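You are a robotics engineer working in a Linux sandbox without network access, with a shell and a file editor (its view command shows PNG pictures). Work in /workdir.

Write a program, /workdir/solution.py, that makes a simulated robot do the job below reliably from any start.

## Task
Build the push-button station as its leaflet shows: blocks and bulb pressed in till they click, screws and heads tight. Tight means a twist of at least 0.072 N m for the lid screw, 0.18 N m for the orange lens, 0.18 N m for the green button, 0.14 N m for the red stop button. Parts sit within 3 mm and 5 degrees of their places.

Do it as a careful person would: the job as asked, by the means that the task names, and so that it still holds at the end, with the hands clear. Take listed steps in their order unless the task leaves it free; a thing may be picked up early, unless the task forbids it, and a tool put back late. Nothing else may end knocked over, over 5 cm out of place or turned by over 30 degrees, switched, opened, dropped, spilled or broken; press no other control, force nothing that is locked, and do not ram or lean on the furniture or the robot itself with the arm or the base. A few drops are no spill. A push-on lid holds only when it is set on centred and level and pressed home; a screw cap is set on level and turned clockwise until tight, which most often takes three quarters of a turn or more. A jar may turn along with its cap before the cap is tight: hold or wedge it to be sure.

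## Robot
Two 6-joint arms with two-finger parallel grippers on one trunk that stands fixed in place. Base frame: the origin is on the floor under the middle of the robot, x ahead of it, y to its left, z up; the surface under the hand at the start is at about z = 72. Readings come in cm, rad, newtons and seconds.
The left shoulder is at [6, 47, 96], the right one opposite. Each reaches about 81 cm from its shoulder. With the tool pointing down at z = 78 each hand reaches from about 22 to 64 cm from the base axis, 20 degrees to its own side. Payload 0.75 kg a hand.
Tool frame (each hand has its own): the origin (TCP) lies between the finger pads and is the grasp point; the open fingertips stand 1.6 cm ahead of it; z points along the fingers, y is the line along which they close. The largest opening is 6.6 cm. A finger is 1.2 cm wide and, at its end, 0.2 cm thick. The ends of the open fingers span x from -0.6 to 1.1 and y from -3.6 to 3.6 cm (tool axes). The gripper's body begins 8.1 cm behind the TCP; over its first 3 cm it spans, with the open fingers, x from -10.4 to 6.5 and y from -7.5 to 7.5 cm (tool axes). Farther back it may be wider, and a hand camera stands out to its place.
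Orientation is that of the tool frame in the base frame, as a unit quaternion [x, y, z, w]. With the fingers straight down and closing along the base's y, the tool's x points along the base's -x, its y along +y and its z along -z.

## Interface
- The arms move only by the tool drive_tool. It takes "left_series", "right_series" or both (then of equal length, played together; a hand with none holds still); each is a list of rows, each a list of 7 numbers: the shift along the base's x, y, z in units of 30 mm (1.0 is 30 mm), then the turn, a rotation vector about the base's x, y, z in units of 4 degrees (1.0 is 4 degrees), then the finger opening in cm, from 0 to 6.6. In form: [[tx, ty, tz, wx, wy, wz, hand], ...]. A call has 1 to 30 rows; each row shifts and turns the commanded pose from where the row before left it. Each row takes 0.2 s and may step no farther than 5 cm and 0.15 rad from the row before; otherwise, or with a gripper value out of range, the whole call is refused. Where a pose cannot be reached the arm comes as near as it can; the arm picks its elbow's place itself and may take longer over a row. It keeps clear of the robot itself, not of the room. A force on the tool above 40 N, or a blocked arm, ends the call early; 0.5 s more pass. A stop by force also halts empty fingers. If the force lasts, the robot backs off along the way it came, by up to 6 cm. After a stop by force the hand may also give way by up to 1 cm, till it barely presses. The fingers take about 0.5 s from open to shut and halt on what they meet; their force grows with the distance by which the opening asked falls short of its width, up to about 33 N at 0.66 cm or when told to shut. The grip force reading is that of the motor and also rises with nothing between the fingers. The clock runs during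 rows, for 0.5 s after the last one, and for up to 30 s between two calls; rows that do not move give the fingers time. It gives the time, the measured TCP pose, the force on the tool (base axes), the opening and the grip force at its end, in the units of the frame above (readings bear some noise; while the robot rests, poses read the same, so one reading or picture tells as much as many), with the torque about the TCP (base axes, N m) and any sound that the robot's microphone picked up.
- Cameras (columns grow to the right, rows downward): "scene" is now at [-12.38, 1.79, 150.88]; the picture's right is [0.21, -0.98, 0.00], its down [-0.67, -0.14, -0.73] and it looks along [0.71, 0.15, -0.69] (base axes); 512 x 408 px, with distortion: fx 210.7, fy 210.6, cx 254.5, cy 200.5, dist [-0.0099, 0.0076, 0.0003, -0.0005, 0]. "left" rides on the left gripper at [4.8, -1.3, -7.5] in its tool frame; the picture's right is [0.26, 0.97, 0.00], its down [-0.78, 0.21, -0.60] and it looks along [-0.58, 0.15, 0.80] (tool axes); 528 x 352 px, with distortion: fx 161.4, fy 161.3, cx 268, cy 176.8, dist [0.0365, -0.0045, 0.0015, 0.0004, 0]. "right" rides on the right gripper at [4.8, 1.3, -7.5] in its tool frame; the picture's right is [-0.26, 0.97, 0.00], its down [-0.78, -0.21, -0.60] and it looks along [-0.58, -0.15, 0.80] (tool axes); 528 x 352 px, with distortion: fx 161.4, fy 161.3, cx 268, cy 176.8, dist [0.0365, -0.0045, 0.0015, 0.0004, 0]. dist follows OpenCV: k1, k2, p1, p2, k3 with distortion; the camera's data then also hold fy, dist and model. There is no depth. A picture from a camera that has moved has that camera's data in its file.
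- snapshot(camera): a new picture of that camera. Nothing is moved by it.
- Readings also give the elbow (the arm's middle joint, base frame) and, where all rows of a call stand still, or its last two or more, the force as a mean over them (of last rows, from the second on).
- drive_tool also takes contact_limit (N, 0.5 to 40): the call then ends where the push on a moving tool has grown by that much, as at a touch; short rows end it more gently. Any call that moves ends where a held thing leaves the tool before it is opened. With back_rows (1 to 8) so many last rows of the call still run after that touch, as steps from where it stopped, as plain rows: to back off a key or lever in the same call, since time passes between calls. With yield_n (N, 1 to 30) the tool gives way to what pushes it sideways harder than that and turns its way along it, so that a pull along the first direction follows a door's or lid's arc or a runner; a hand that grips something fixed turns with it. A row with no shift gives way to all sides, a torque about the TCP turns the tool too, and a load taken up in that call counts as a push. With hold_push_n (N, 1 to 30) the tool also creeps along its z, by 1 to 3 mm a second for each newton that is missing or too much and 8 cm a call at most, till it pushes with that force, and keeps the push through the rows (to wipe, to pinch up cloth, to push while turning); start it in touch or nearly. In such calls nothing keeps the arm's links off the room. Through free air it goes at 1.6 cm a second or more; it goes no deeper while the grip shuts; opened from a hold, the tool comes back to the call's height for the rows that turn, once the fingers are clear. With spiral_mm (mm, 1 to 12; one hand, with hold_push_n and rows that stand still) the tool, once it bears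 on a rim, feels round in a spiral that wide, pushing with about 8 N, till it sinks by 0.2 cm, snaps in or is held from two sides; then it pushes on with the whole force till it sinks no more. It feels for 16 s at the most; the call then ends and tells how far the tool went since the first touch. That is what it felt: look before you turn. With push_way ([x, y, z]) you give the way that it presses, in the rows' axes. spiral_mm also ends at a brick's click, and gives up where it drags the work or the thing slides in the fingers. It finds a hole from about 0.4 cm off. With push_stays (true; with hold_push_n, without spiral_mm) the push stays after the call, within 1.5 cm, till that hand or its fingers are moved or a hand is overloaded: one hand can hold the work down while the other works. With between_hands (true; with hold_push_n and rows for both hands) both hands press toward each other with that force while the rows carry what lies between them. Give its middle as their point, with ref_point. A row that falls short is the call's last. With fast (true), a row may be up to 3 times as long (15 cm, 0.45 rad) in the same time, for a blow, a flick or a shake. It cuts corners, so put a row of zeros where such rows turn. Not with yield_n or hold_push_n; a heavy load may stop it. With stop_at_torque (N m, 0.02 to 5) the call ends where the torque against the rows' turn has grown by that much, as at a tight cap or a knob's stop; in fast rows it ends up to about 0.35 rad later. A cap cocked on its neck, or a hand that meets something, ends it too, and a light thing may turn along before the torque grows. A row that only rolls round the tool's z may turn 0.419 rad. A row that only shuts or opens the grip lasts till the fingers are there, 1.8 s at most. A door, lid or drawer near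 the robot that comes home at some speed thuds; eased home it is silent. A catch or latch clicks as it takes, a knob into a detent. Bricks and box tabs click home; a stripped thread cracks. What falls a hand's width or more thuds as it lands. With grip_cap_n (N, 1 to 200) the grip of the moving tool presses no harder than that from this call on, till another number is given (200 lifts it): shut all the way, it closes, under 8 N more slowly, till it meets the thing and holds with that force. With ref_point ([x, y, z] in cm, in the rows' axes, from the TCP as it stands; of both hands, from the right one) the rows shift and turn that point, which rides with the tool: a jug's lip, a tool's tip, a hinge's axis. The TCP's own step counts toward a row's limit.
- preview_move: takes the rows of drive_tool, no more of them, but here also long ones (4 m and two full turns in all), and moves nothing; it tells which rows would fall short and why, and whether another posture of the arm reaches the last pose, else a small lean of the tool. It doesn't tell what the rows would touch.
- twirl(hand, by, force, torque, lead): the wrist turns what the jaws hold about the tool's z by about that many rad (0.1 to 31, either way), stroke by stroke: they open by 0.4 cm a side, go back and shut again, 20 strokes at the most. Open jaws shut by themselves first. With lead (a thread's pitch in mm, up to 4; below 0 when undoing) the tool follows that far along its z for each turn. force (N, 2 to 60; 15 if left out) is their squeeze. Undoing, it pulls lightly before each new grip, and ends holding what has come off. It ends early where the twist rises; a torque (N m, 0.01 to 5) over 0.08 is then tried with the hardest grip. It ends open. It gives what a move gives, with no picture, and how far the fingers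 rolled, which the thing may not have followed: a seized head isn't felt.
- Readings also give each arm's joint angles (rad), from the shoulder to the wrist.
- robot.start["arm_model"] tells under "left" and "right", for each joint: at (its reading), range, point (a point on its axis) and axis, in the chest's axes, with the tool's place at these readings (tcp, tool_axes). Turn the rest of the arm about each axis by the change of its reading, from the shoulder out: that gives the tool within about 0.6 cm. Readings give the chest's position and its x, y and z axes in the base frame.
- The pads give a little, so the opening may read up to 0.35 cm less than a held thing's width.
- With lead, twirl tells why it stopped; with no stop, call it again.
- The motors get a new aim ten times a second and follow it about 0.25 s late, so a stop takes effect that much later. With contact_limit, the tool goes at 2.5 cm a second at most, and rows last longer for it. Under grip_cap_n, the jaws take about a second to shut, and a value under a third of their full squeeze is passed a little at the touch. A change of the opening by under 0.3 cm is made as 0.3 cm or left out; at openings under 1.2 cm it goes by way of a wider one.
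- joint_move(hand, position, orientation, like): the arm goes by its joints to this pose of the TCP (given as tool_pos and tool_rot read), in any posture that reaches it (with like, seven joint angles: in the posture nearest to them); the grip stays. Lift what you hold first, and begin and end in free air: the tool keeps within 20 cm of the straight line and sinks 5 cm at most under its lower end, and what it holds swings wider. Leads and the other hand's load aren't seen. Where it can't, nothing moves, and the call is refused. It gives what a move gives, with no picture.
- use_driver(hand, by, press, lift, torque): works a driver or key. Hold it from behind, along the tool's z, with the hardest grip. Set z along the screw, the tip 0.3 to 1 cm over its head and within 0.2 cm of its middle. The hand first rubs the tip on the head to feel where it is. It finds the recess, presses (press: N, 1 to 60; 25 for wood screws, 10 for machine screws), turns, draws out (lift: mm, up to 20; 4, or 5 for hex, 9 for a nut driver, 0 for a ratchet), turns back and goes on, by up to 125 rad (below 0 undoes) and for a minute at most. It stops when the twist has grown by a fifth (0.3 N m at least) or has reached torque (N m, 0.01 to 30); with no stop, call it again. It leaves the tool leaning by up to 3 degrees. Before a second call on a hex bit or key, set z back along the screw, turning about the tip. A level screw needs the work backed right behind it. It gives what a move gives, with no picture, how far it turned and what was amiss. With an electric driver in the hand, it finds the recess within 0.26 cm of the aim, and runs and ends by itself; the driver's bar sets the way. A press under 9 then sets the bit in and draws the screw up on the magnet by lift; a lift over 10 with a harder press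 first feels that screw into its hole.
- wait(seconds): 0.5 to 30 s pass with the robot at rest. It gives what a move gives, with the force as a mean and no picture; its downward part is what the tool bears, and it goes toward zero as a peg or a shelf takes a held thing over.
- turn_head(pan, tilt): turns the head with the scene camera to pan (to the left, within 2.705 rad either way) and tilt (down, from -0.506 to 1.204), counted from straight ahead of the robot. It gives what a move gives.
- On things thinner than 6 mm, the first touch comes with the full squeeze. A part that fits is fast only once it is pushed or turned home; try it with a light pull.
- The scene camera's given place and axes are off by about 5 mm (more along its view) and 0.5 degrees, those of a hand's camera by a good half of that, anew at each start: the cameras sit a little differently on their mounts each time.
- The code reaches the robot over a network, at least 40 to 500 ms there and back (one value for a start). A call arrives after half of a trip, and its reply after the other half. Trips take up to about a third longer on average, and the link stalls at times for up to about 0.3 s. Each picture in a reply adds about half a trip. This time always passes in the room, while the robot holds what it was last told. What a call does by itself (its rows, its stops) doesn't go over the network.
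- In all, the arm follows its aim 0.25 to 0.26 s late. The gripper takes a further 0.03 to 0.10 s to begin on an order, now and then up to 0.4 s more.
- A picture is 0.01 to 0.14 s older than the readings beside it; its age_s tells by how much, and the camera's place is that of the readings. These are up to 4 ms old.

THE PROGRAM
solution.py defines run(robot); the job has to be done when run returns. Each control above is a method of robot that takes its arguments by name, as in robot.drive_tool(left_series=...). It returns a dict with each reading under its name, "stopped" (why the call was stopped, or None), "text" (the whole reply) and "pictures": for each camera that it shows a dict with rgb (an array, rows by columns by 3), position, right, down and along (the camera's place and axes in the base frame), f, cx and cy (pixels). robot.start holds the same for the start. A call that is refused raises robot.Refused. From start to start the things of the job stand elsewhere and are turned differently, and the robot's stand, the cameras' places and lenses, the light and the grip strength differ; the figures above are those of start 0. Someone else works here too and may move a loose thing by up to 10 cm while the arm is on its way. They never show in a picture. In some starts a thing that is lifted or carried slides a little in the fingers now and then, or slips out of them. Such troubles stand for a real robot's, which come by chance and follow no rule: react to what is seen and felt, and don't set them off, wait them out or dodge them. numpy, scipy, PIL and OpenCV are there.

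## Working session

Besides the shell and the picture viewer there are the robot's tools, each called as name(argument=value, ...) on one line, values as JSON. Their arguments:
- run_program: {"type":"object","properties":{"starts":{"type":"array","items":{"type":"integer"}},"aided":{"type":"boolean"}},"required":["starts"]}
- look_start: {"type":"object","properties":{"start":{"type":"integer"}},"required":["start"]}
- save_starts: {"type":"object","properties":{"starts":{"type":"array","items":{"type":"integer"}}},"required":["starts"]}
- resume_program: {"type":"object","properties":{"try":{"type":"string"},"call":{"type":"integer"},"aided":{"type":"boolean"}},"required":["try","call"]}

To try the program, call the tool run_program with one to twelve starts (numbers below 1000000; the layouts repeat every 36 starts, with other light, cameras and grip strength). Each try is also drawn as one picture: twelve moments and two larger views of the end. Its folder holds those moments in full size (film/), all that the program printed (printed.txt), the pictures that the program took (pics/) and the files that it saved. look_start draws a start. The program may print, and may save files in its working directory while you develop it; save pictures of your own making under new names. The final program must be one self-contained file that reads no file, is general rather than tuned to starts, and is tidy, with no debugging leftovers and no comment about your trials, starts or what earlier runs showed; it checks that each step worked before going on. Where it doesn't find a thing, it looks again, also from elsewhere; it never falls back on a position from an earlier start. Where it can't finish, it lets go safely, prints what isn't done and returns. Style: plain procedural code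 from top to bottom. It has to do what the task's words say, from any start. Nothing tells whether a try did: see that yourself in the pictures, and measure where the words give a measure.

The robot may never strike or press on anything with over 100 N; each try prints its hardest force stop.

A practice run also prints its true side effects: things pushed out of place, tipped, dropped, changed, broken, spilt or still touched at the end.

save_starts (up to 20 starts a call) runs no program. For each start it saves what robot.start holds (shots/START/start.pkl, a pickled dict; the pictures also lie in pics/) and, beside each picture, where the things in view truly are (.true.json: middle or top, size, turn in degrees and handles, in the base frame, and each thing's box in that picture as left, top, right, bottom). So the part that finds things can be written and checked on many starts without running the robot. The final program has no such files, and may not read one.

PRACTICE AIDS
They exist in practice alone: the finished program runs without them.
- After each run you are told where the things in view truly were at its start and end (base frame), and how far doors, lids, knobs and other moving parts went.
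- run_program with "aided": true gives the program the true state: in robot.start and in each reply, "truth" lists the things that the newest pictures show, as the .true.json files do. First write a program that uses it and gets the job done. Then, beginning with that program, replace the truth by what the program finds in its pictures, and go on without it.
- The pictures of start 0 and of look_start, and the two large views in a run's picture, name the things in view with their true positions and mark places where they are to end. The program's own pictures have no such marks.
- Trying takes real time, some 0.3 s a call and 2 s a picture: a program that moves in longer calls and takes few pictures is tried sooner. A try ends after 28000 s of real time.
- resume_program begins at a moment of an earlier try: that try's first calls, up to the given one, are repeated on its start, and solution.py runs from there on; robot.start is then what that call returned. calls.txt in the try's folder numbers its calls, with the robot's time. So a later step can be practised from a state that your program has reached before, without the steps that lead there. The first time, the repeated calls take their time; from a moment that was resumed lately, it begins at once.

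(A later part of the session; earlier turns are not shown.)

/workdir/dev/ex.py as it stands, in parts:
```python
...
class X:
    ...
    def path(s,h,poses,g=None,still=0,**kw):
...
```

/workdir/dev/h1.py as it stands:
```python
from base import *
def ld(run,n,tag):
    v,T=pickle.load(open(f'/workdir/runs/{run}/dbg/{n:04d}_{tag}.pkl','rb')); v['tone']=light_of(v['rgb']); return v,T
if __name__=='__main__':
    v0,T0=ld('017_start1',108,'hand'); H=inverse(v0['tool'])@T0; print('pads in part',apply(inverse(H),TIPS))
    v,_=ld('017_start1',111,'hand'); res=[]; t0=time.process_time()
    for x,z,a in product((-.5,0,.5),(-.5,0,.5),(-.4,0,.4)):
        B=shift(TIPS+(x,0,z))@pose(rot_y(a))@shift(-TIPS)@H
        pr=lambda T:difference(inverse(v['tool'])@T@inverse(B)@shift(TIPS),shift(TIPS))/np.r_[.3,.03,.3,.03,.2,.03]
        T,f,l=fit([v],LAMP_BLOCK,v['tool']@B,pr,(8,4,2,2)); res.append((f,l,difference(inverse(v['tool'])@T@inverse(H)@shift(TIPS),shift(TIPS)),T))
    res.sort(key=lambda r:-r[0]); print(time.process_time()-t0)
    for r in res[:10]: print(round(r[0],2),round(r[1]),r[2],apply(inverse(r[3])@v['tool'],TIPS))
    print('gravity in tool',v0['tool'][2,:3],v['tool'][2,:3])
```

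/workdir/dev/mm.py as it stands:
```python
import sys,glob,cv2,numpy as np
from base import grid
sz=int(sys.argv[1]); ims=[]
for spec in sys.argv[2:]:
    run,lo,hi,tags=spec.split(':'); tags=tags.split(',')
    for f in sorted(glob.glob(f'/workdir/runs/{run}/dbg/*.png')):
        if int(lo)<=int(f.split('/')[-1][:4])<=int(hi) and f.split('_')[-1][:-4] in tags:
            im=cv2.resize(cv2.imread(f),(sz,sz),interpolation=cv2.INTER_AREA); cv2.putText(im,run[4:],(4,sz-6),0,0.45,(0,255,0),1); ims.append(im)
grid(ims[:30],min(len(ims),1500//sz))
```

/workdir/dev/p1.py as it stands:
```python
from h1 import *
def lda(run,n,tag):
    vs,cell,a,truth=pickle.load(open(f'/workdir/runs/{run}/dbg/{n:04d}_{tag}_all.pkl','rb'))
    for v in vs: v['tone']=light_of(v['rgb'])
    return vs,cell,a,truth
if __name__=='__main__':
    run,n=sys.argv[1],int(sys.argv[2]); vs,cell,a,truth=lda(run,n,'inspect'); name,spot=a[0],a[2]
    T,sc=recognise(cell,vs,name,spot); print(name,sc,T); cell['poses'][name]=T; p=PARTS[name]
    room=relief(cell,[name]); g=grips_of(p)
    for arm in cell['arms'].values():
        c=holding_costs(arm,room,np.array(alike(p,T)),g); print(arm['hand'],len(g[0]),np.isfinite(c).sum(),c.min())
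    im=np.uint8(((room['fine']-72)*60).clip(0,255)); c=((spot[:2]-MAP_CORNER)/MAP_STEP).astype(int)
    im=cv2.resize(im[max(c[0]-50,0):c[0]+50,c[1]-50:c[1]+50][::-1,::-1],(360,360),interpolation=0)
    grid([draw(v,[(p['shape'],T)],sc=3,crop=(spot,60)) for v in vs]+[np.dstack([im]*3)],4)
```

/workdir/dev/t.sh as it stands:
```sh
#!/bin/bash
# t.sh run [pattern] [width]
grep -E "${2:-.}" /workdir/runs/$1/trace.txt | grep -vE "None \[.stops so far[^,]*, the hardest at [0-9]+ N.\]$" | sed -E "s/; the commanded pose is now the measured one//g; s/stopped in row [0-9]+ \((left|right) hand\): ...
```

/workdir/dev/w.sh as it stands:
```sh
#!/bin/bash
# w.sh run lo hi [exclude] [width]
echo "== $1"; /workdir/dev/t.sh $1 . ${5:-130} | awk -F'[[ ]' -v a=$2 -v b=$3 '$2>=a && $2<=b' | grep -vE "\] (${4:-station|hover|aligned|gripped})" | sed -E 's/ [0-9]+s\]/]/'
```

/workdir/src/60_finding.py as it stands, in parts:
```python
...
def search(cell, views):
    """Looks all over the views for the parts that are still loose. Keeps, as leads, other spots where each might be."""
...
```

View /workdir/v/a.png

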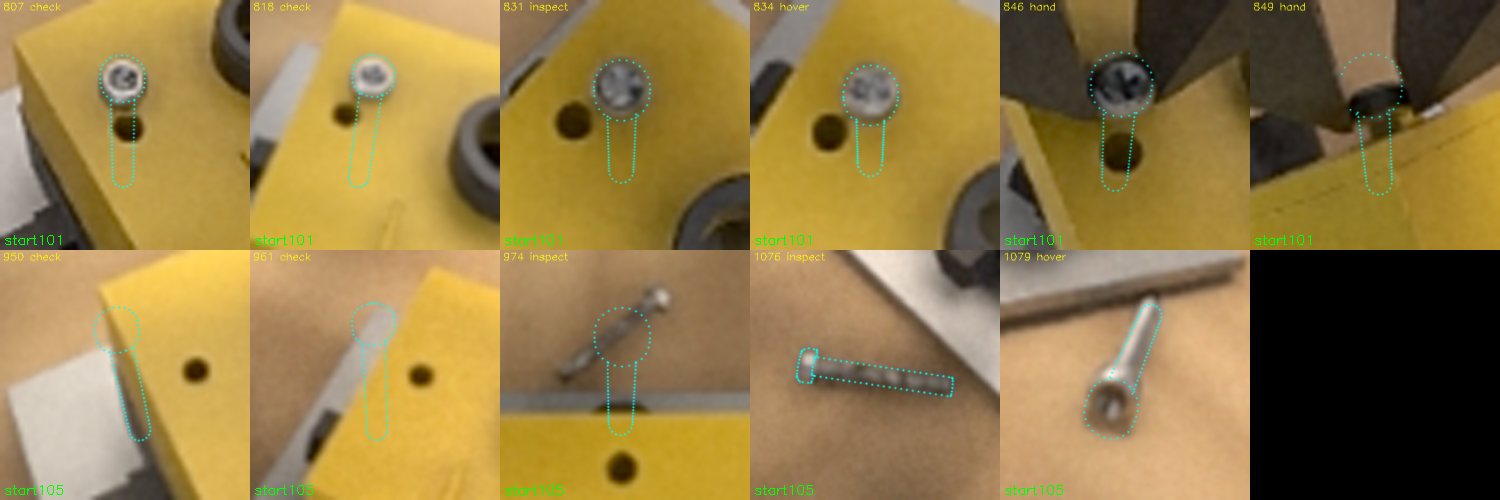

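```bash
cd /workdir/dev; ./w.sh 062_start101 766 846 "hand|hover" 150; python mm.py 250 062_start101:771:773:hand,station 062_start105:823:918:hand
```

```text
== 062_start101
[766] grip .78 .86 [.058 -.08 -.092 .003 -.005 .004]
[771] station .852 [.006 -.013 -.059 -.003 -.001 -.002]
[773] station .84 [.002 .008 -.06 -.002 .001 -.]
[777] aligned left screw 0 [.009 -.037 3.79 -.004 .001 .001]
[782] lower .369 [.051 .081 3.251 .002 -.002 .002] [.2 .7 .1]
[795] sunk .776 [.002 -.038 .476] [-1.5 -.9 4.7]
[807] station .639 [-.191 -.05 .375 .024 -.053 .057]
[807] station .669 [-.552 -.035 .367 .015 -.004 .055]
[807] station .686 [-.286 .058 .336 .024 -.043 .055]
[807] check left screw .483 [.728 -.361 .191 -.008 .011 .001]
[818] station .704 [.143 -.052 .319 .021 -.057 -.001]
[818] station .592 [-.313 -.095 .416 .019 .004 -.001]
[818] station .568 [.215 -.085 -.013 -.009 .056 -.059]
[818] check left screw .337 [.458 -.376 .476 -.023 .064 -.]
[818] SETBACK the left screw does not sit in its place
[831] inspect left screw .474 [33.306 -1.53 78.082]
[831] PLAN left screw right True .86 [-.015 -.015 -1.] [. . -1.]
[844] grip .87 .86 [.037 .131 .022 .012 -.003 .005]
```

View /workdir/v/a.png

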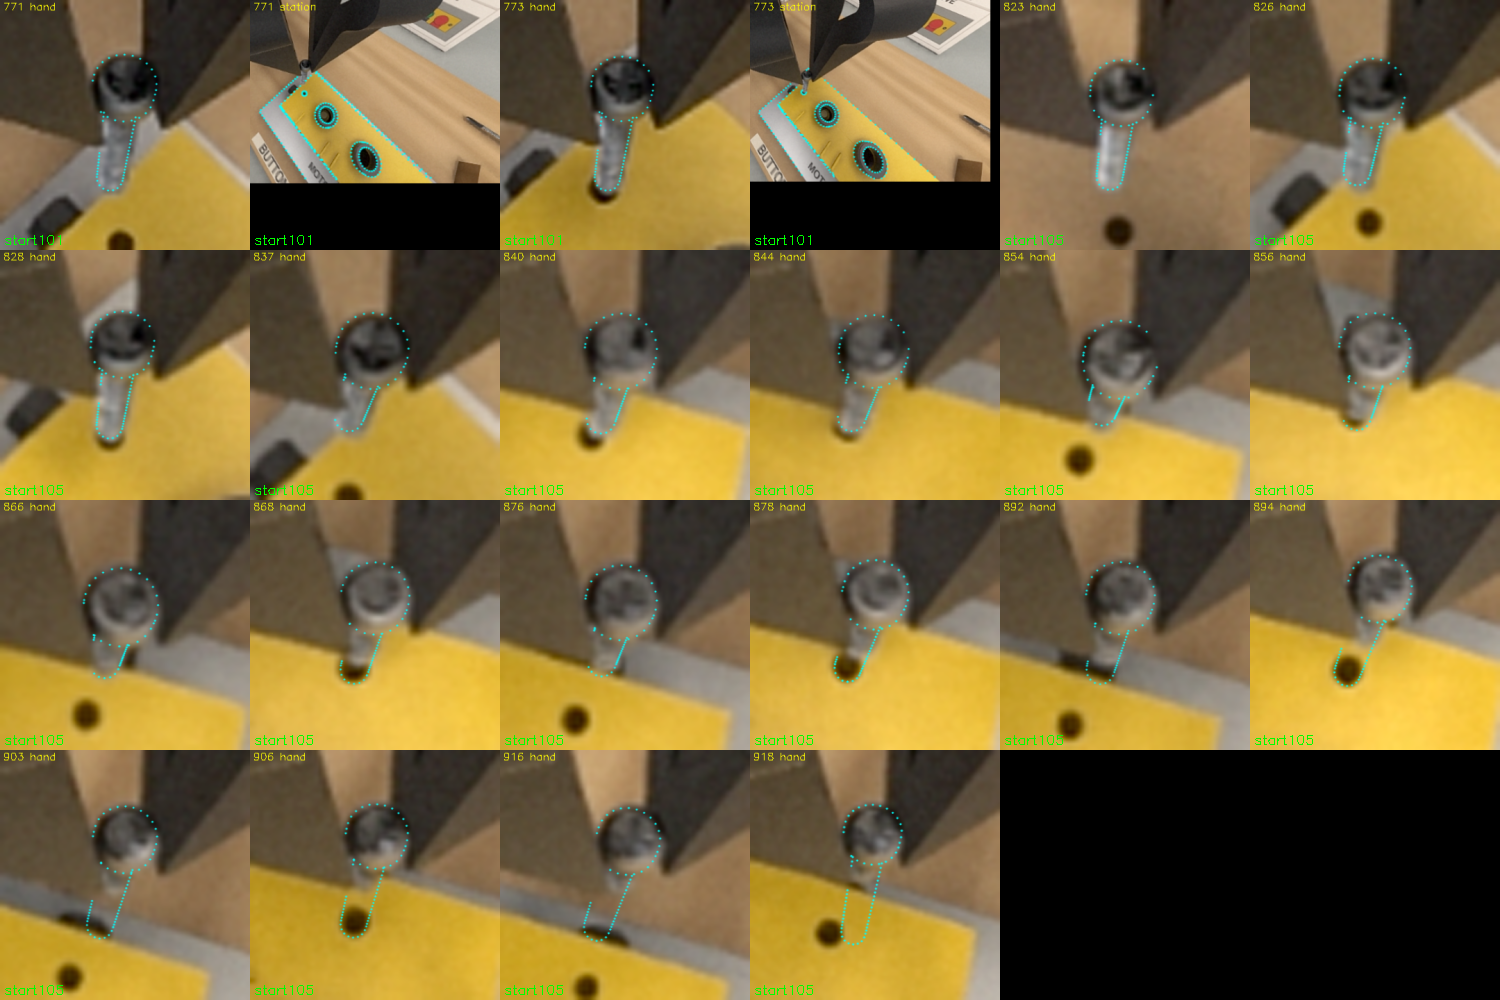

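```bash
cd /workdir; sed -n '793,800p' runs/062_start101/calls.txt; cd dev; python - <<'E'
from p1 import *
for n,tag in ((744,'check'),(807,'check'),(831,'inspect')):
    t=lda('062_start101',n,tag)[3]; print(n,[(k,v['centre'],v['yaw'],v['tilt']) for k,v in t.items() if k.startswith(('station','lid screw-1','lid screw-2','lid screw0')) and k not in ('lid screw-22','lid screw-26')])
E
cat > ../solution.py <<'E'
import sys; sys.path.insert(0,'/workdir/dev')
from devrun import *
def run(robot):
    for r in (robot.start,robot.snapshot(camera='right')):
        print(r['clock'],r['right_finger_gap'],r['right_tool_pos'],[(t['name'],t['centre'],t['yaw'],t['tilt']) for t in r['truth'] if 'lid' in t['name'] or 'case' in t['name']])
E
```

```text
793 1158.8 s drive_tool
794 1159.5 s drive_tool
795 1160.3 s drive_tool
796 1161.3 s drive_tool
797 1162.7 s drive_tool
798 1164.2 s drive_tool
799 1165.0 s joint_move
800 1168.4 s drive_tool
744 [('station lid', [33.4, -8.9, 78.3], -89.0, 0), ('station case', [33.5, -8.9, 74.8], -89.0, 0), ('lid screw-16', [33.7, -16.5, 84.4], -73.0, 3), ('lid screw-17', [33.6, -16.7, 78.0], -72.0, 0)]
807 [('station lid', [33.0, -9.0, 78.7], -86.0, 4), ('station case', [33.5, -8.9, 74.8], -89.0, 0), ('lid screw-16', [33.7, -16.5, 84.4], -73.0, 3), ('lid screw-17', [33.5, -16.7, 78.0], -33.0, 0), ('lid screw-1', [33.3, -1.4, 78.4], 0.0, 6)]
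831 [('station lid', [33.0, -9.0, 78.7], -86.0, 4), ('station case', [33.5, -8.9, 74.8], -89.0, 0), ('lid screw-16', [33.7, -16.5, 84.4], -73.0, 3), ('lid screw-17', [33.5, -16.7, 78.0], -33.0, 0), ('lid screw-1', [33.3, -1.4, 78.4], 0.0, 6)]
```

resume_program(try="062_start101", call=796, aided=true)

```text
start 101: the program crashed; ended at 1161 s after 1 calls; force stops 0; side effects: pb screw1 is still touched; picture: runs/063_start101/film.png
truly, at the start (base frame, cm): station lid middle [33.8, -5.0, 74.8], turned -90.0 degrees; white legend plate middle [50.6, 25.0, 73.3], turned -90.0 degrees; black legend plate middle [36.7, 8.0, 73.3], turned -172.0 degrees; red legend plate middle [42.6, 25.5, 73.3], turned -90.0 degrees; white lamp block middle [31.3, 21.1, 73.8], turned 50.0 degrees; green switch block middle [58.9, 20.6, 73.6], turned 15.0 degrees; red switch block middle [55.7, 31.3, 73.8], turned 92.0 degrees; pilot bulb middle [42.3, 9.4, 73.5], turned -20.0 degrees; lid screw middle [42.3, -21.8, 74.9], turned -90.0 degrees; lid screw middle [42.3, -26.2, 74.9], turned -90.0 degrees; orange lens middle [28.3, -36.2, 74.2], turned -42.0 degrees; green button middle [36.2, -43.0, 73.4], turned 44.0 degrees; red stop button middle [30.8, -23.2, 74.3], turned -7.0 degrees; station case middle [45.3, -5.0, 74.8], turned -90.0 degrees; button kit board middle [41.3, -5.0, 73.6], turned -90.0 degrees; red screwdriver middle [50.3, -29.5, 74.4], turned 90.0 degrees
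truly, at the end (base frame, cm): station lid middle [33.4, -8.9, 78.3], turned -89.0 degrees; white legend plate middle [50.6, 25.0, 73.3], turned -90.0 degrees; black legend plate middle [50.2, 42.2, 72.5], turned -105.0 degrees; red legend plate middle [42.6, 25.5, 73.3], turned -90.0 degrees; white lamp block middle [33.4, -4.3, 75.7], turned 91.0 degrees; green switch block middle [33.5, -8.9, 75.9], turned 91.0 degrees; red switch block middle [33.5, -13.5, 75.9], turned 90.0 degrees; pilot bulb middle [33.4, -4.2, 77.7], turned 91.0 degrees; lid screw middle [33.6, -16.7, 78.0], turned -72.0 degrees; lid screw middle [33.4, -1.1, 78.5], turned -59.0 degrees; orange lens middle [28.3, -36.2, 74.2], turned -42.0 degrees; green button middle [36.2, -43.1, 73.4], turned 44.0 degrees; red stop button middle [39.0, -33.9, 74.3], turned -26.0 degrees; station case middle [33.5, -8.9, 74.8], turned -89.0 degrees; button kit board middle [41.3, -5.0, 73.6], turned -90.0 degrees; red screwdriver middle [50.3, -29.5, 74.4], turned 90.0 degrees
1161.3 0.78 [33.57, -0.48, 81.48] [('station lid', [33.4, -8.9, 78.3], -89.0, 0), ('lid screw', [33.6, -16.7, 78.0], -72.0, 0), ('lid screw', [33.4, -1.1, 78.5], -59.0, 1), ('station case', [33.5, -8.9, 74.8], -89.0, 0)]
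Traceback (most recent call last):
  File "solution.py", line 5, in run
    print(r['clock'],r['right_finger_gap'],r['right_tool_pos'],[(t['name'],t['centre'],t['yaw'],t['tilt']) for t in r['truth'] if 'lid' in t['name'] or 'case' in t['name']])
          ~^^^^^^^^^
KeyError: 'clock'
```

```bash
cd /workdir; cat > solution.py <<'E'
def run(robot):
    def show(r):
        s=robot.snapshot(camera='right')
        print(r['clock'],r['right_finger_gap'],r['right_tool_pos'],[l for l in r['text'].split('\n') if l.startswith('heard')],[(t['name'],t['centre'],t['yaw'],t['tilt']) for t in s['truth'] if 'lid' in t['name'] or 'case' in t['name']])
    show(robot.drive_tool(right_series=[[0,0,0,0,0,0,2.88]]*3))
    show(robot.drive_tool(right_series=[[0,0,k/3,0,0,0,2.88] for k in (.5,.7,.93,.93,.93)]))
E
```

```text
(no output)
```

resume_program(try="062_start101", call=796, aided=true)

```text
start 101: the program ran to its end; ended at 1164 s after 4 calls; force stops 0; side effects: none; picture: runs/064_start101/film.png
truly, at the start (base frame, cm): station lid middle [33.8, -5.0, 74.8], turned -90.0 degrees; white legend plate middle [50.6, 25.0, 73.3], turned -90.0 degrees; black legend plate middle [36.7, 8.0, 73.3], turned -172.0 degrees; red legend plate middle [42.6, 25.5, 73.3], turned -90.0 degrees; white lamp block middle [31.3, 21.1, 73.8], turned 50.0 degrees; green switch block middle [58.9, 20.6, 73.6], turned 15.0 degrees; red switch block middle [55.7, 31.3, 73.8], turned 92.0 degrees; pilot bulb middle [42.3, 9.4, 73.5], turned -20.0 degrees; lid screw middle [42.3, -21.8, 74.9], turned -90.0 degrees; lid screw middle [42.3, -26.2, 74.9], turned -90.0 degrees; orange lens middle [28.3, -36.2, 74.2], turned -42.0 degrees; green button middle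 [36.2, -43.0, 73.4], turned 44.0 degrees; red stop button middle [30.8, -23.2, 74.3], turned -7.0 degrees; station case middle [45.3, -5.0, 74.8], turned -90.0 degrees; button kit board middle [41.3, -5.0, 73.6], turned -90.0 degrees; red screwdriver middle [50.3, -29.5, 74.4], turned 90.0 degrees
truly, at the end (base frame, cm): station lid middle [33.3, -9.0, 78.6], turned -88.0 degrees; white legend plate middle [50.6, 25.0, 73.3], turned -90.0 degrees; black legend plate middle [50.2, 42.2, 72.5], turned -105.0 degrees; red legend plate middle [42.6, 25.5, 73.3], turned -90.0 degrees; white lamp block middle [33.4, -4.3, 75.7], turned 91.0 degrees; pilot bulb middle [33.4, -4.2, 77.7], turned 91.0 degrees; lid screw middle [33.7, -1.4, 78.4], turned -1.0 degrees; orange lens middle [28.3, -36.2, 74.2], turned -42.0 degrees; green button middle [36.2, -43.1, 73.4], turned 44.0 degrees; red stop button middle [39.0, -33.9, 74.3], turned -26.0 degrees; station case middle [33.5, -8.9, 74.8], turned -89.0 degrees; button kit board middle [41.3, -5.0, 73.6], turned -90.0 degrees; red screwdriver middle [50.3, -29.5, 74.4], turned 90.0 degrees; button station leaflet middle [74.8, 5.6, 85.3], turned -96.0 degrees
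1162.6 2.88 [33.59, -0.5, 81.49] [] [('station lid', [33.5, -8.9, 78.5], -89.0, 1), ('lid screw', [33.8, -1.4, 78.5], -4.0, 4), ('station case', [33.5, -8.9, 74.8], -89.0, 0)]
1164.3 2.88 [33.53, -0.69, 84.39] [] [('station lid', [33.4, -9.0, 78.6], -88.0, 2), ('lid screw', [33.7, -1.4, 78.4], -1.0, 3), ('station case', [33.5, -8.9, 74.8], -89.0, 0)]
```

```bash
cd /workdir/dev; ./w.sh 062_start106 1745 1960 "station|hover|aligned|the torque" 130; python mm.py 300 062_start101:807:818:station 062_start106:1860:1875:check
```

```text
== 062_start106
[1745] gripped [-.081 .028 .074] [.89 -.98 4.12] 3.62
[1747] turned red stop button .112 1.391 -.16 [-.4 -.5 -1.8] 3.62 [(81.0, 245.0)]
[1759] gripped [.019 .007 .098] [-.9 1.24 6.02] 3.65
[1761] turned red stop button .175 .311 -.25 [. -.1 2.4] 3.65 [(81.0, 229.0)]
[1773] check red stop button .76 [-.03 -.026 .002 -.012 .022 .015]
[1782] check red plate .652 [.006 -.399 -.015 -.004 . -.026]
[1792] gripped [-.034 .02 .025] [-.45 .36 7.1] 3.62
[1794] turned red stop button .45 inf -.08 [-2.1 -1.6 11.1] 3.62 [(81.1, 189.0)]
[1807] gripped [-.04 -.014 .069] [-.75 1.92 .54] 3.62
[1809] turned red stop button .45 inf -.08 [-1.7 . 10.7] 3.62 [(81.2, 149.0)]
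[1822] gripped [-.004 .001 .032] [.73 .15 8.66] 3.65
[1824] turned red stop button .45 inf -.03 [-.1 .5 3.] 3.65 [(81.3, 109.0)]
[1836] gripped [.1 .038 -.024] [.31 .52 8.06] 3.65
[1838] turned red stop button .45 inf -.04 [.3 .3 2.7] 3.65 [(81.3, 69.0)]
[1851] inspect red stop button .632 [36.243 -17.763 80.86]
[1851] PLAN red stop button right True 3.76 [-.14 -.104 -.985] [-.168 -.045 -.985]
[1860] grip 3.6 3.76 [-.053 -.041 -.069 .004 -.003 .]
[1862] hand .752 [.001 -.022 .022 -.005 -.01 -.001] 3.6
[1865] hand .789 [.006 .015 -.019 -.017 .003 -.002] 3.6
[1871] SETBACK the red plate has slipped under the red stop button
[1882] check red plate .778 [.004 -.373 .017 -.021 .004 -.011]
[1893] check red plate .725 [.012 -.338 -.052 -.024 .018 -.012]
[1904] inspect red plate .572 [35.628 -18.033 79.62]
[1904] PLAN red plate right True 3.06 [-.016 -.026 -1.] [. . -1.]
[1913] grip 3.0 3.06 [-.093 .002 .065 .003 -.004 .002]
[1915] hand .52 [.1 -.092 -.02 .051 .168 -.012] 3.0
[1918] hand .508 [-.764 .13 .513 -.006 .239 -.037] 3.0
[1920] the held thing left the tool [' the held thing left the tool']
[1920] SETBACK the right arm stopped: the held thing left the tool
```

View /workdir/v/a.png

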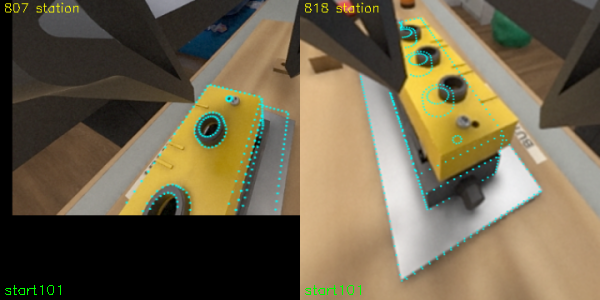

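```bash
cd /workdir; cat > solution.py <<'E'
from scipy.spatial.transform import Rotation
def run(robot):
    def show(r):
        s=robot.snapshot(camera='right')
        print(r['clock'],r['right_finger_gap'],r['right_gripper_force'],r['right_tool_pos'],[(t['centre'],t['yaw'],t['tilt']) for t in s['truth'] if 'lid' in t['name'] and t['centre'][1]>-10])
    print(Rotation.from_quat(robot.start['right_tool_rot']).as_matrix().round(2).T[:2])
    for gap in (1.25,1.6,2.0,2.88): show(robot.drive_tool(right_series=[[0,0,0,0,0,0,gap]]*2))
E
```

```text
(no output)
```

resume_program(try="062_start101", call=796, aided=true)

```text
start 101: the program ran to its end; ended at 1166 s after 8 calls; force stops 0; side effects: none; picture: runs/065_start101/film.png
truly, at the start (base frame, cm): station lid middle [33.8, -5.0, 74.8], turned -90.0 degrees; white legend plate middle [50.6, 25.0, 73.3], turned -90.0 degrees; black legend plate middle [36.7, 8.0, 73.3], turned -172.0 degrees; red legend plate middle [42.6, 25.5, 73.3], turned -90.0 degrees; white lamp block middle [31.3, 21.1, 73.8], turned 50.0 degrees; green switch block middle [58.9, 20.6, 73.6], turned 15.0 degrees; red switch block middle [55.7, 31.3, 73.8], turned 92.0 degrees; pilot bulb middle [42.3, 9.4, 73.5], turned -20.0 degrees; lid screw middle [42.3, -21.8, 74.9], turned -90.0 degrees; lid screw middle [42.3, -26.2, 74.9], turned -90.0 degrees; orange lens middle [28.3, -36.2, 74.2], turned -42.0 degrees; green button middle [36.2, -43.0, 73.4], turned 44.0 degrees; red stop button middle [30.8, -23.2, 74.3], turned -7.0 degrees; station case middle [45.3, -5.0, 74.8], turned -90.0 degrees; button kit board middle [41.3, -5.0, 73.6], turned -90.0 degrees; red screwdriver middle [50.3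, -29.5, 74.4], turned 90.0 degrees
truly, at the end (base frame, cm): station lid middle [33.5, -8.9, 78.3], turned -89.0 degrees; white legend plate middle [50.6, 25.0, 73.3], turned -90.0 degrees; black legend plate middle [50.2, 42.2, 72.5], turned -105.0 degrees; red legend plate middle [42.6, 25.5, 73.3], turned -90.0 degrees; white lamp block middle [33.4, -4.3, 75.7], turned 91.0 degrees; pilot bulb middle [33.4, -4.2, 77.7], turned 91.0 degrees; lid screw middle [33.3, -1.1, 78.0], turned -51.0 degrees; orange lens middle [28.3, -36.2, 74.2], turned -42.0 degrees; green button middle [36.2, -43.1, 73.4], turned 44.0 degrees; red stop button middle [39.0, -33.9, 74.3], turned -26.0 degrees; station case middle [33.5, -8.9, 74.8], turned -89.0 degrees; button kit board middle [41.3, -5.0, 73.6], turned -90.0 degrees; button station leaflet middle [74.8, 5.6, 85.3], turned -96.0 degrees
[[-0.43 -0.9   0.06]
 [-0.9   0.43 -0.05]]
1162.4 1.27 0.1 [33.65, -0.54, 81.47] [([33.4, -8.9, 78.5], -89.0, 1), ([33.7, -1.3, 78.4], -76.0, 4)]
1163.5 1.58 0.1 [33.74, -0.37, 81.46] [([33.5, -8.9, 78.3], -89.0, 0), ([33.3, -1.1, 78.0], -51.0, 0)]
1164.6 1.98 0.1 [33.66, -0.32, 81.47] [([33.5, -8.9, 78.3], -89.0, 0), ([33.3, -1.1, 78.0], -51.0, 0)]
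1165.7 2.88 0.0 [33.68, -0.52, 81.51] [([33.5, -8.9, 78.3], -89.0, 0), ([33.3, -1.1, 78.0], -51.0, 0)]
```

```bash
cd /workdir; cat > solution.py <<'E'
def run(robot):
    def show(r):
        s=robot.snapshot(camera='right')
        print(r['clock'],r['right_finger_gap'],r['right_gripper_force'],r['right_tool_pos'],[(t['centre'],t['yaw'],t['tilt']) for t in s['truth'] if 'lid' in t['name'] and t['centre'][1]>-10])
    show(robot.drive_tool(right_series=[[0,0,0,0,0,0,0]]*3,grip_cap_n=2))
    show(robot.drive_tool(right_series=[[0,0,0,0,0,0,2.88]]*3))
E
```

```text
(no output)
```

resume_program(try="062_start101", call=796, aided=true)

```text
start 101: the program ran to its end; ended at 1164 s after 4 calls; force stops 0; side effects: none; picture: runs/066_start101/film.png
truly, at the start (base frame, cm): station lid middle [33.8, -5.0, 74.8], turned -90.0 degrees; white legend plate middle [50.6, 25.0, 73.3], turned -90.0 degrees; black legend plate middle [36.7, 8.0, 73.3], turned -172.0 degrees; red legend plate middle [42.6, 25.5, 73.3], turned -90.0 degrees; white lamp block middle [31.3, 21.1, 73.8], turned 50.0 degrees; green switch block middle [58.9, 20.6, 73.6], turned 15.0 degrees; red switch block middle [55.7, 31.3, 73.8], turned 92.0 degrees; pilot bulb middle [42.3, 9.4, 73.5], turned -20.0 degrees; lid screw middle [42.3, -21.8, 74.9], turned -90.0 degrees; lid screw middle [42.3, -26.2, 74.9], turned -90.0 degrees; orange lens middle [28.3, -36.2, 74.2], turned -42.0 degrees; green button middle [36.2, -43.0, 73.4], turned 44.0 degrees; red stop button middle [30.8, -23.2, 74.3], turned -7.0 degrees; station case middle [45.3, -5.0, 74.8], turned -90.0 degrees; button kit board middle [41.3, -5.0, 73.6], turned -90.0 degrees; red screwdriver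 middle [50.3, -29.5, 74.4], turned 90.0 degrees
truly, at the end (base frame, cm): station lid middle [33.5, -8.8, 78.3], turned -89.0 degrees; white legend plate middle [50.6, 25.0, 73.3], turned -90.0 degrees; black legend plate middle [50.2, 42.2, 72.5], turned -105.0 degrees; red legend plate middle [42.6, 25.5, 73.3], turned -90.0 degrees; white lamp block middle [33.4, -4.3, 75.7], turned 91.0 degrees; pilot bulb middle [33.4, -4.2, 77.7], turned 91.0 degrees; lid screw middle [33.4, -1.0, 78.4], turned -59.0 degrees; orange lens middle [28.3, -36.2, 74.2], turned -42.0 degrees; green button middle [36.2, -43.1, 73.4], turned 44.0 degrees; red stop button middle [39.0, -33.9, 74.3], turned -26.0 degrees; station case middle [33.5, -8.9, 74.8], turned -89.0 degrees; button kit board middle [41.3, -5.0, 73.6], turned -90.0 degrees; button station leaflet middle [74.8, 5.6, 85.3], turned -96.0 degrees
1162.4 0.87 4.5 [33.65, -0.36, 81.45] [([33.5, -8.8, 78.3], -89.0, 0), ([33.5, -1.0, 78.5], -59.0, 1)]
1163.9 2.85 0.0 [33.68, -0.31, 81.45] [([33.5, -8.8, 78.3], -89.0, 0), ([33.4, -1.0, 78.4], -59.0, 4)]
```

```bash
cd /workdir/dev; grep -n -A3 "relax(cell" ../src/8*.py | grep -v debug; cat > k8.py <<'E'
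import re,glob,numpy as np,collections
num=lambda s:np.array([float(x) for x in s.split()])
cnt=collections.Counter(); rows=[]
for f in sorted(glob.glob('/workdir/runs/04[89]*/trace.txt')+glob.glob('/workdir/runs/05[07]*/trace.txt')+glob.glob('/workdir/runs/062*/trace.txt')):
    L=open(f).read().split('\n'); al=None
    for l in L:
        m=re.search(r'aligned (\w+) screw (\d+) \[(.*)\]',l)
        if m: al=(m[1],int(m[2]),num(m[3])); continue
        m=re.search(r'\] lower (\S+) \[(.*?)\] \[(.*?)\]',l)
        if m and al:
            ok=float(m[1])>=0.19; cnt[(al[1],ok)]+=1
            rows.append((f.split('/')[3],al[0],al[1],ok,float(m[1]),al[2][:3],num(m[2])[:3],num(m[3]))); al=None
print(sorted(cnt.items()))
for r in rows:
    if not r[3] and r[2]<2: print(*r[:3],r[4],r[5].round(2),r[6].round(2),r[7])
ok=np.array([r[6][:2] for r in rows if r[3] and r[2]==0]); print(ok.mean(0),ok.std(0))
E
python k8.py
```

```text
../src/80_handling.py:133:    relax(cell, arm)
../src/80_handling.py-134-    name, T = arm["holds"], tool_pose(arm)
../src/80_handling.py-135-    cell["poses"][name], arm["holds"] = T @ arm["in hand"], None
../src/80_handling.py-136-    set_fingers(cell, arm, opening_for(cell, name, T, arm["gap"] + 0.1), 3)
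--
../src/85_fitting.py:123:        relax(cell, arm)
../src/85_fitting.py-124-        lift(cell, arm, 4)
../src/85_fitting.py-125-        if name in cell["clicked"]:
../src/85_fitting.py-126-            return
--
../src/86_tightening.py:29:    relax(cell, arm)
../src/86_tightening.py-30-    set_fingers(cell, arm, width + 1.2, 3)
../src/86_tightening.py-31-    lift(cell, arm, 3.2)
../src/86_tightening.py-32-    return turned
--
../src/87_station.py:85:    relax(cell, arm)
../src/87_station.py-86-    T = tool_pose(arm)
../src/87_station.py-87-    move_station(cell, T @ inverse(hold))
../src/87_station.py-88-    set_fingers(cell, arm, 6.6, 3)
[((0, False), 53), ((0, True), 60), ((1, False), 29), ((1, True), 24), ((2, False), 14), ((2, True), 13), ((3, False), 9), ((3, True), 5), ((4, False), 7), ((4, True), 3), ((5, False), 5), ((5, True), 2), ((6, False), 4), ((6, True), 3), ((7, False), 5), ((7, True), 1), ((8, False), 5), ((9, False), 4), ((9, True), 1)]
048_start12 left 0 0.04 [-0.02 -0.02  3.86] [0.18 0.19 3.58] [2.  0.9 7.2]
048_start2 right 0 0.029 [ 0.03 -0.    3.72] [0.04 0.01 3.59] [ 0.  -0.9  4.9]
048_start37 right 0 0.12 [-0.01 -0.06  3.86] [ 0.09 -0.02  3.5 ] [ 0.1 -0.1  7.7]
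048_start52 right 0 0.154 [-0.04 -0.    3.76] [0.06 0.1  3.47] [ 0.3 -0.3  5.7]
048_start52 right 1 -0.04 [-0.04  0.02  3.84] [0.01 0.05 3.66] [-0.3 -0.7  5.3]
048_start52 left 0 0.005 [-0.05 -0.02  3.86] [-0.04  0.03  3.62] [0.  0.  4.2]
048_start54 right 0 0.016 [ 0.05 -0.02  3.77] [ 0.04 -0.07  3.6 ] [-1.9 -1.2  4.8]
048_start54 right 1 0.017 [ 0.   -0.01  3.78] [0.06 0.05 3.6 ] [-1.7 -0.2  4.9]
048_start55 left 0 -0.036 [ 0.08 -0.04  3.86] [ 0.09 -0.03  3.66] [-1.  -1.8  4.1]
048_start68 right 0 -0.015 [-0.05 -0.05  3.73] [ 0.02 -0.01  3.64] [ 0.1 -0.1  6.3]
048_start68 right 1 0.018 [0.03 0.02 3.82] [ 0.01 -0.03  3.6 ] [-0.9  1.2  6.6]
049_start13 right 0 0.168 [-0.13 -0.05  3.62] [-0.15 -0.07  3.45] [-0.6 -0.3  4.7]
049_start13 right 1 0.148 [-0.03  0.02  3.84] [0.05 0.1  3.47] [-0.4 -0.4  5.4]
049_start13 right 0 -0.124 [-0.04 -0.05  3.85] [-0.01 -0.07  3.74] [-0.2 -3.6  7.4]
049_start13 right 1 -0.051 [ 0.02 -0.01  3.86] [ 0.03 -0.02  3.67] [ 2.1 -1.2  6.4]
049_start14 left 0 -0.293 [0.04 0.05 3.94] [0.05 0.18 3.91] [-3.  -2.8  4.4]
049_start14 left 1 -0.093 [-0.   -0.02  3.82] [0.13 0.09 3.71] [-1.5 -2.4  4.5]
049_start17 left 0 0.081 [ 0.03 -0.02  3.73] [0.07 0.06 3.54] [ 0.7 -0.8  3.8]
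049_start17 left 1 -0.008 [-0.04  0.02  3.76] [0.04 0.2  3.63] [ 0.4 -0.3  0.9]
049_start20 right 0 0.055 [ 0.01 -0.06  3.93] [ 0.06 -0.04  3.56] [-1.5 -0.6  7.7]
049_start21 left 0 -0.186 [ 0.02 -0.03  3.83] [-0.01  0.05  3.81] [-1.8 -1.8  3.4]
049_start21 left 1 0.023 [0.   0.03 3.89] [-0.1   0.13  3.6 ] [1.1 0.1 5.3]
049_start21 left 0 -0.406 [-0.04 -0.01  4.03] [-0.04 -0.01  4.03] [ 0.3 -0.2  7.6]
049_start21 left 1 -0.074 [-0.   -0.02  3.75] [0.08 0.08 3.69] [0.1 0.1 2.8]
049_start21 left 0 -0.052 [-0.02 -0.03  3.71] [ 0.06 -0.12  3.67] [-0.9  0.1  0.4]
049_start7 left 0 0.033 [-0.03  0.02  3.84] [-0.09  0.17  3.59] [ 1.1 -0.2  4.2]
049_start9 right 0 0.037 [ 0.02 -0.01  3.84] [0.09 0.02 3.58] [-0.7 -0.9  5.2]
049_start9 right 1 -0.064 [ 0.05 -0.01  3.8 ] [0.18 0.14 3.68] [-0.4  0.1  8. ]
049_start9 left 0 -0.004 [ 0.05 -0.06  3.95] [0.13 0.16 3.62] [0.7 0.2 6.3]
050_start73 right 0 -0.01 [ 0.01 -0.05  3.83] [ 0.03 -0.02  3.63] [-0.3 -1.2  5.2]
050_start73 right 1 -0.053 [-0.05  0.02  3.89] [-0.09 -0.04  3.67] [-0.9 -1.2  5.5]
050_start73 left 0 -0.057 [-0.06 -0.05  3.7 ] [-0.04 -0.03  3.68] [-0.1  1.8  5.7]
050_start75 right 0 -0.066 [0.   0.01 3.91] [0.   0.02 3.69] [-0.3 -0.1  6.2]
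050_start75 right 1 -0.026 [-0.02 -0.03  3.87] [-0.02 -0.02  3.65] [0.3 0.6 4.5]
050_start77 right 0 -0.067 [-0.02  0.02  3.86] [0.   0.03 3.69] [-0.2  0.4  4.7]
050_start77 left 0 0.003 [ 0.03 -0.04  3.77] [0.1  0.07 3.62] [-1.2  0.6  5.3]
050_start77 left 1 -0.075 [ 0.01 -0.02  3.72] [0.09 0.09 3.7 ] [ 0.1 -1.2  0.9]
050_start78 left 0 0.017 [-0.06  0.01  3.75] [0.09 0.13 3.6 ] [1.4 1.7 8. ]
050_start78 left 1 0.011 [ 0.02 -0.02  3.76] [0.04 0.03 3.61] [1.  0.6 6.4]
050_start79 left 0 -0.089 [-0.04  0.02  3.71] [-0.04  0.02  3.71] [1.9 1.9 7.9]
050_start80 right 0 0.077 [ 0.05 -0.    3.87] [ 0.05 -0.    3.54] [-0.5  0.1  6.5]
050_start80 right 1 0.034 [0.   0.02 3.85] [0.07 0.06 3.59] [-0.1 -0.9 10.2]
057_start86 right 0 0.005 [-0.03 -0.04  3.81] [-0.02 -0.03  3.62] [ 0.6 -0.6  6.1]
057_start86 right 1 0.027 [-0.05 -0.02  3.8 ] [-0.07 -0.04  3.59] [0.2 0.3 4.3]
057_start86 left 0 -0.027 [0.02 0.05 3.97] [0.08 0.12 3.65] [ 0.3 -0.4  6.7]
057_start86 left 1 -0.074 [-0.02 -0.    3.69] [-0.02 -0.    3.69] [1.7 2.5 5.8]
057_start87 left 0 0.04 [-0.01 -0.05  3.8 ] [ 0.03 -0.03  3.58] [-1.  -1.1  2.7]
057_start88 right 0 0.064 [-0.05 -0.02  3.85] [-0.07 -0.07  3.56] [ 0.1 -0.6  5.2]
057_start90 right 0 0.018 [ 0.02 -0.    3.84] [ 0.  -0.   3.6] [ 0.  -0.2  5.8]
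057_start91 right 0 0.021 [-0.   -0.06  3.85] [ 0.03 -0.04  3.6 ] [-0.6  0.1  4.2]
057_start92 left 0 -0.143 [ 0.03 -0.    3.77] [0.03 0.   3.76] [0.3 0.8 7.1]
057_start93 right 0 -0.036 [0.05 0.04 3.73] [0.02 0.02 3.66] [ 0.  -0.5  4.3]
057_start93 right 1 0.01 [-0.01 -0.02  3.86] [-0.01  0.    3.61] [-0.6  0.   6. ]
057_start93 left 0 0.038 [-0.03  0.06  3.84] [-0.01  0.1   3.58] [0.2 0.7 6.2]
057_start94 left 0 -0.035 [ 0.01 -0.01  3.81] [0.03 0.03 3.66] [1.5 1.6 5. ]
057_start94 left 1 -0.068 [-0.    0.06  3.83] [-0.02  0.05  3.69] [0.6 1.4 8.8]
057_start95 right 0 -0.002 [0.04 0.   3.91] [ 0.02 -0.03  3.62] [-1.  -1.   5.1]
057_start95 right 1 0.045 [0.03 0.   3.8 ] [-0.01 -0.02  3.58] [ 0.2 -0.4  6. ]
057_start95 left 0 0.001 [0.04 0.03 3.88] [0.07 0.09 3.62] [-0.7  0.1  7.5]
062_start100 right 0 -0.037 [ 0.04 -0.05  3.8 ] [ 0.11 -0.01  3.66] [-0.2 -0.5  7.4]
062_start100 left 0 -0.13 [0.03 0.03 3.81] [-0.02  0.09  3.75] [-0.4  0.2  5.1]
062_start100 left 1 -0.025 [-0.01 -0.04  3.9 ] [0.06 0.06 3.64] [-0.4  0.5  6.5]
062_start101 right 0 0.047 [-0.   -0.02  3.77] [ 0.01 -0.02  3.57] [-1.6  0.1  5.1]
062_start101 right 1 0.004 [0.02 0.03 3.79] [0.05 0.06 3.62] [-0.3  0.7  6.9]
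062_start102 right 0 -0.003 [ 0.05 -0.01  3.82] [ 0.02 -0.02  3.62] [0.8 0.  5.4]
062_start102 right 1 -0.042 [-0.01 -0.04  3.76] [ 0.04 -0.    3.66] [ 0.  -0.5  6.9]
062_start102 left 0 -0.131 [-0.02 -0.02  3.94] [0.04 0.09 3.75] [0.4 0.8 6.1]
062_start102 left 1 -0.047 [0.01 0.05 3.8 ] [0.05 0.09 3.67] [1.  2.8 4.1]
062_start103 right 0 0.038 [0.04 0.05 3.77] [0.05 0.06 3.58] [-0.4 -0.2  6.1]
062_start103 right 1 0.018 [-0.05 -0.04  3.74] [-0.03 -0.02  3.6 ] [ 0.3 -0.8  4.4]
062_start105 left 0 0.13 [-0.01  0.02  3.71] [0.05 0.11 3.49] [0.5 0.7 0.7]
062_start105 left 1 -0.124 [ 0.03 -0.03  3.85] [0.06 0.02 3.74] [0.1 0.  6.5]
062_start105 left 0 -0.294 [ 0.03 -0.04  3.91] [ 0.02 -0.17  3.91] [0.1 1.2 4.6]
062_start105 left 1 -0.16 [-0.02 -0.05  3.84] [ 0.04 -0.14  3.78] [ 0.9 -0.6  3. ]
062_start96 left 0 0.021 [-0.03  0.03  3.98] [-0.06 -0.04  3.6 ] [-0.1  0.6  5.1]
062_start97 right 0 -0.122 [-0.03 -0.07  3.85] [-0.07 -0.09  3.74] [-0.3 -0.6  5.2]
062_start98 right 0 0.056 [-0.03 -0.    3.88] [0.05 0.08 3.56] [-0.5 -1.2 10. ]
062_start98 left 0 -0.095 [-0.05 -0.04  3.76] [-0.    0.04  3.72] [-0.7  0.9  9.3]
062_start98 left 1 -0.045 [0.05 0.04 4.  ] [0.13 0.19 3.66] [0.9 1.  2.7]
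062_start99 right 0 0.026 [ 0.04 -0.01  3.79] [ 0.   -0.07  3.59] [ 0.  -0.9  4.8]
062_start99 right 1 0.012 [ 0.01 -0.02  3.83] [0.03 0.02 3.61] [0.  0.8 7.6]
062_start99 left 0 -0.024 [ 0.03 -0.04  3.76] [ 0.05 -0.01  3.64] [0.3 0.5 5. ]
[0.00335 0.01815] [0.03403911 0.04009772]
```

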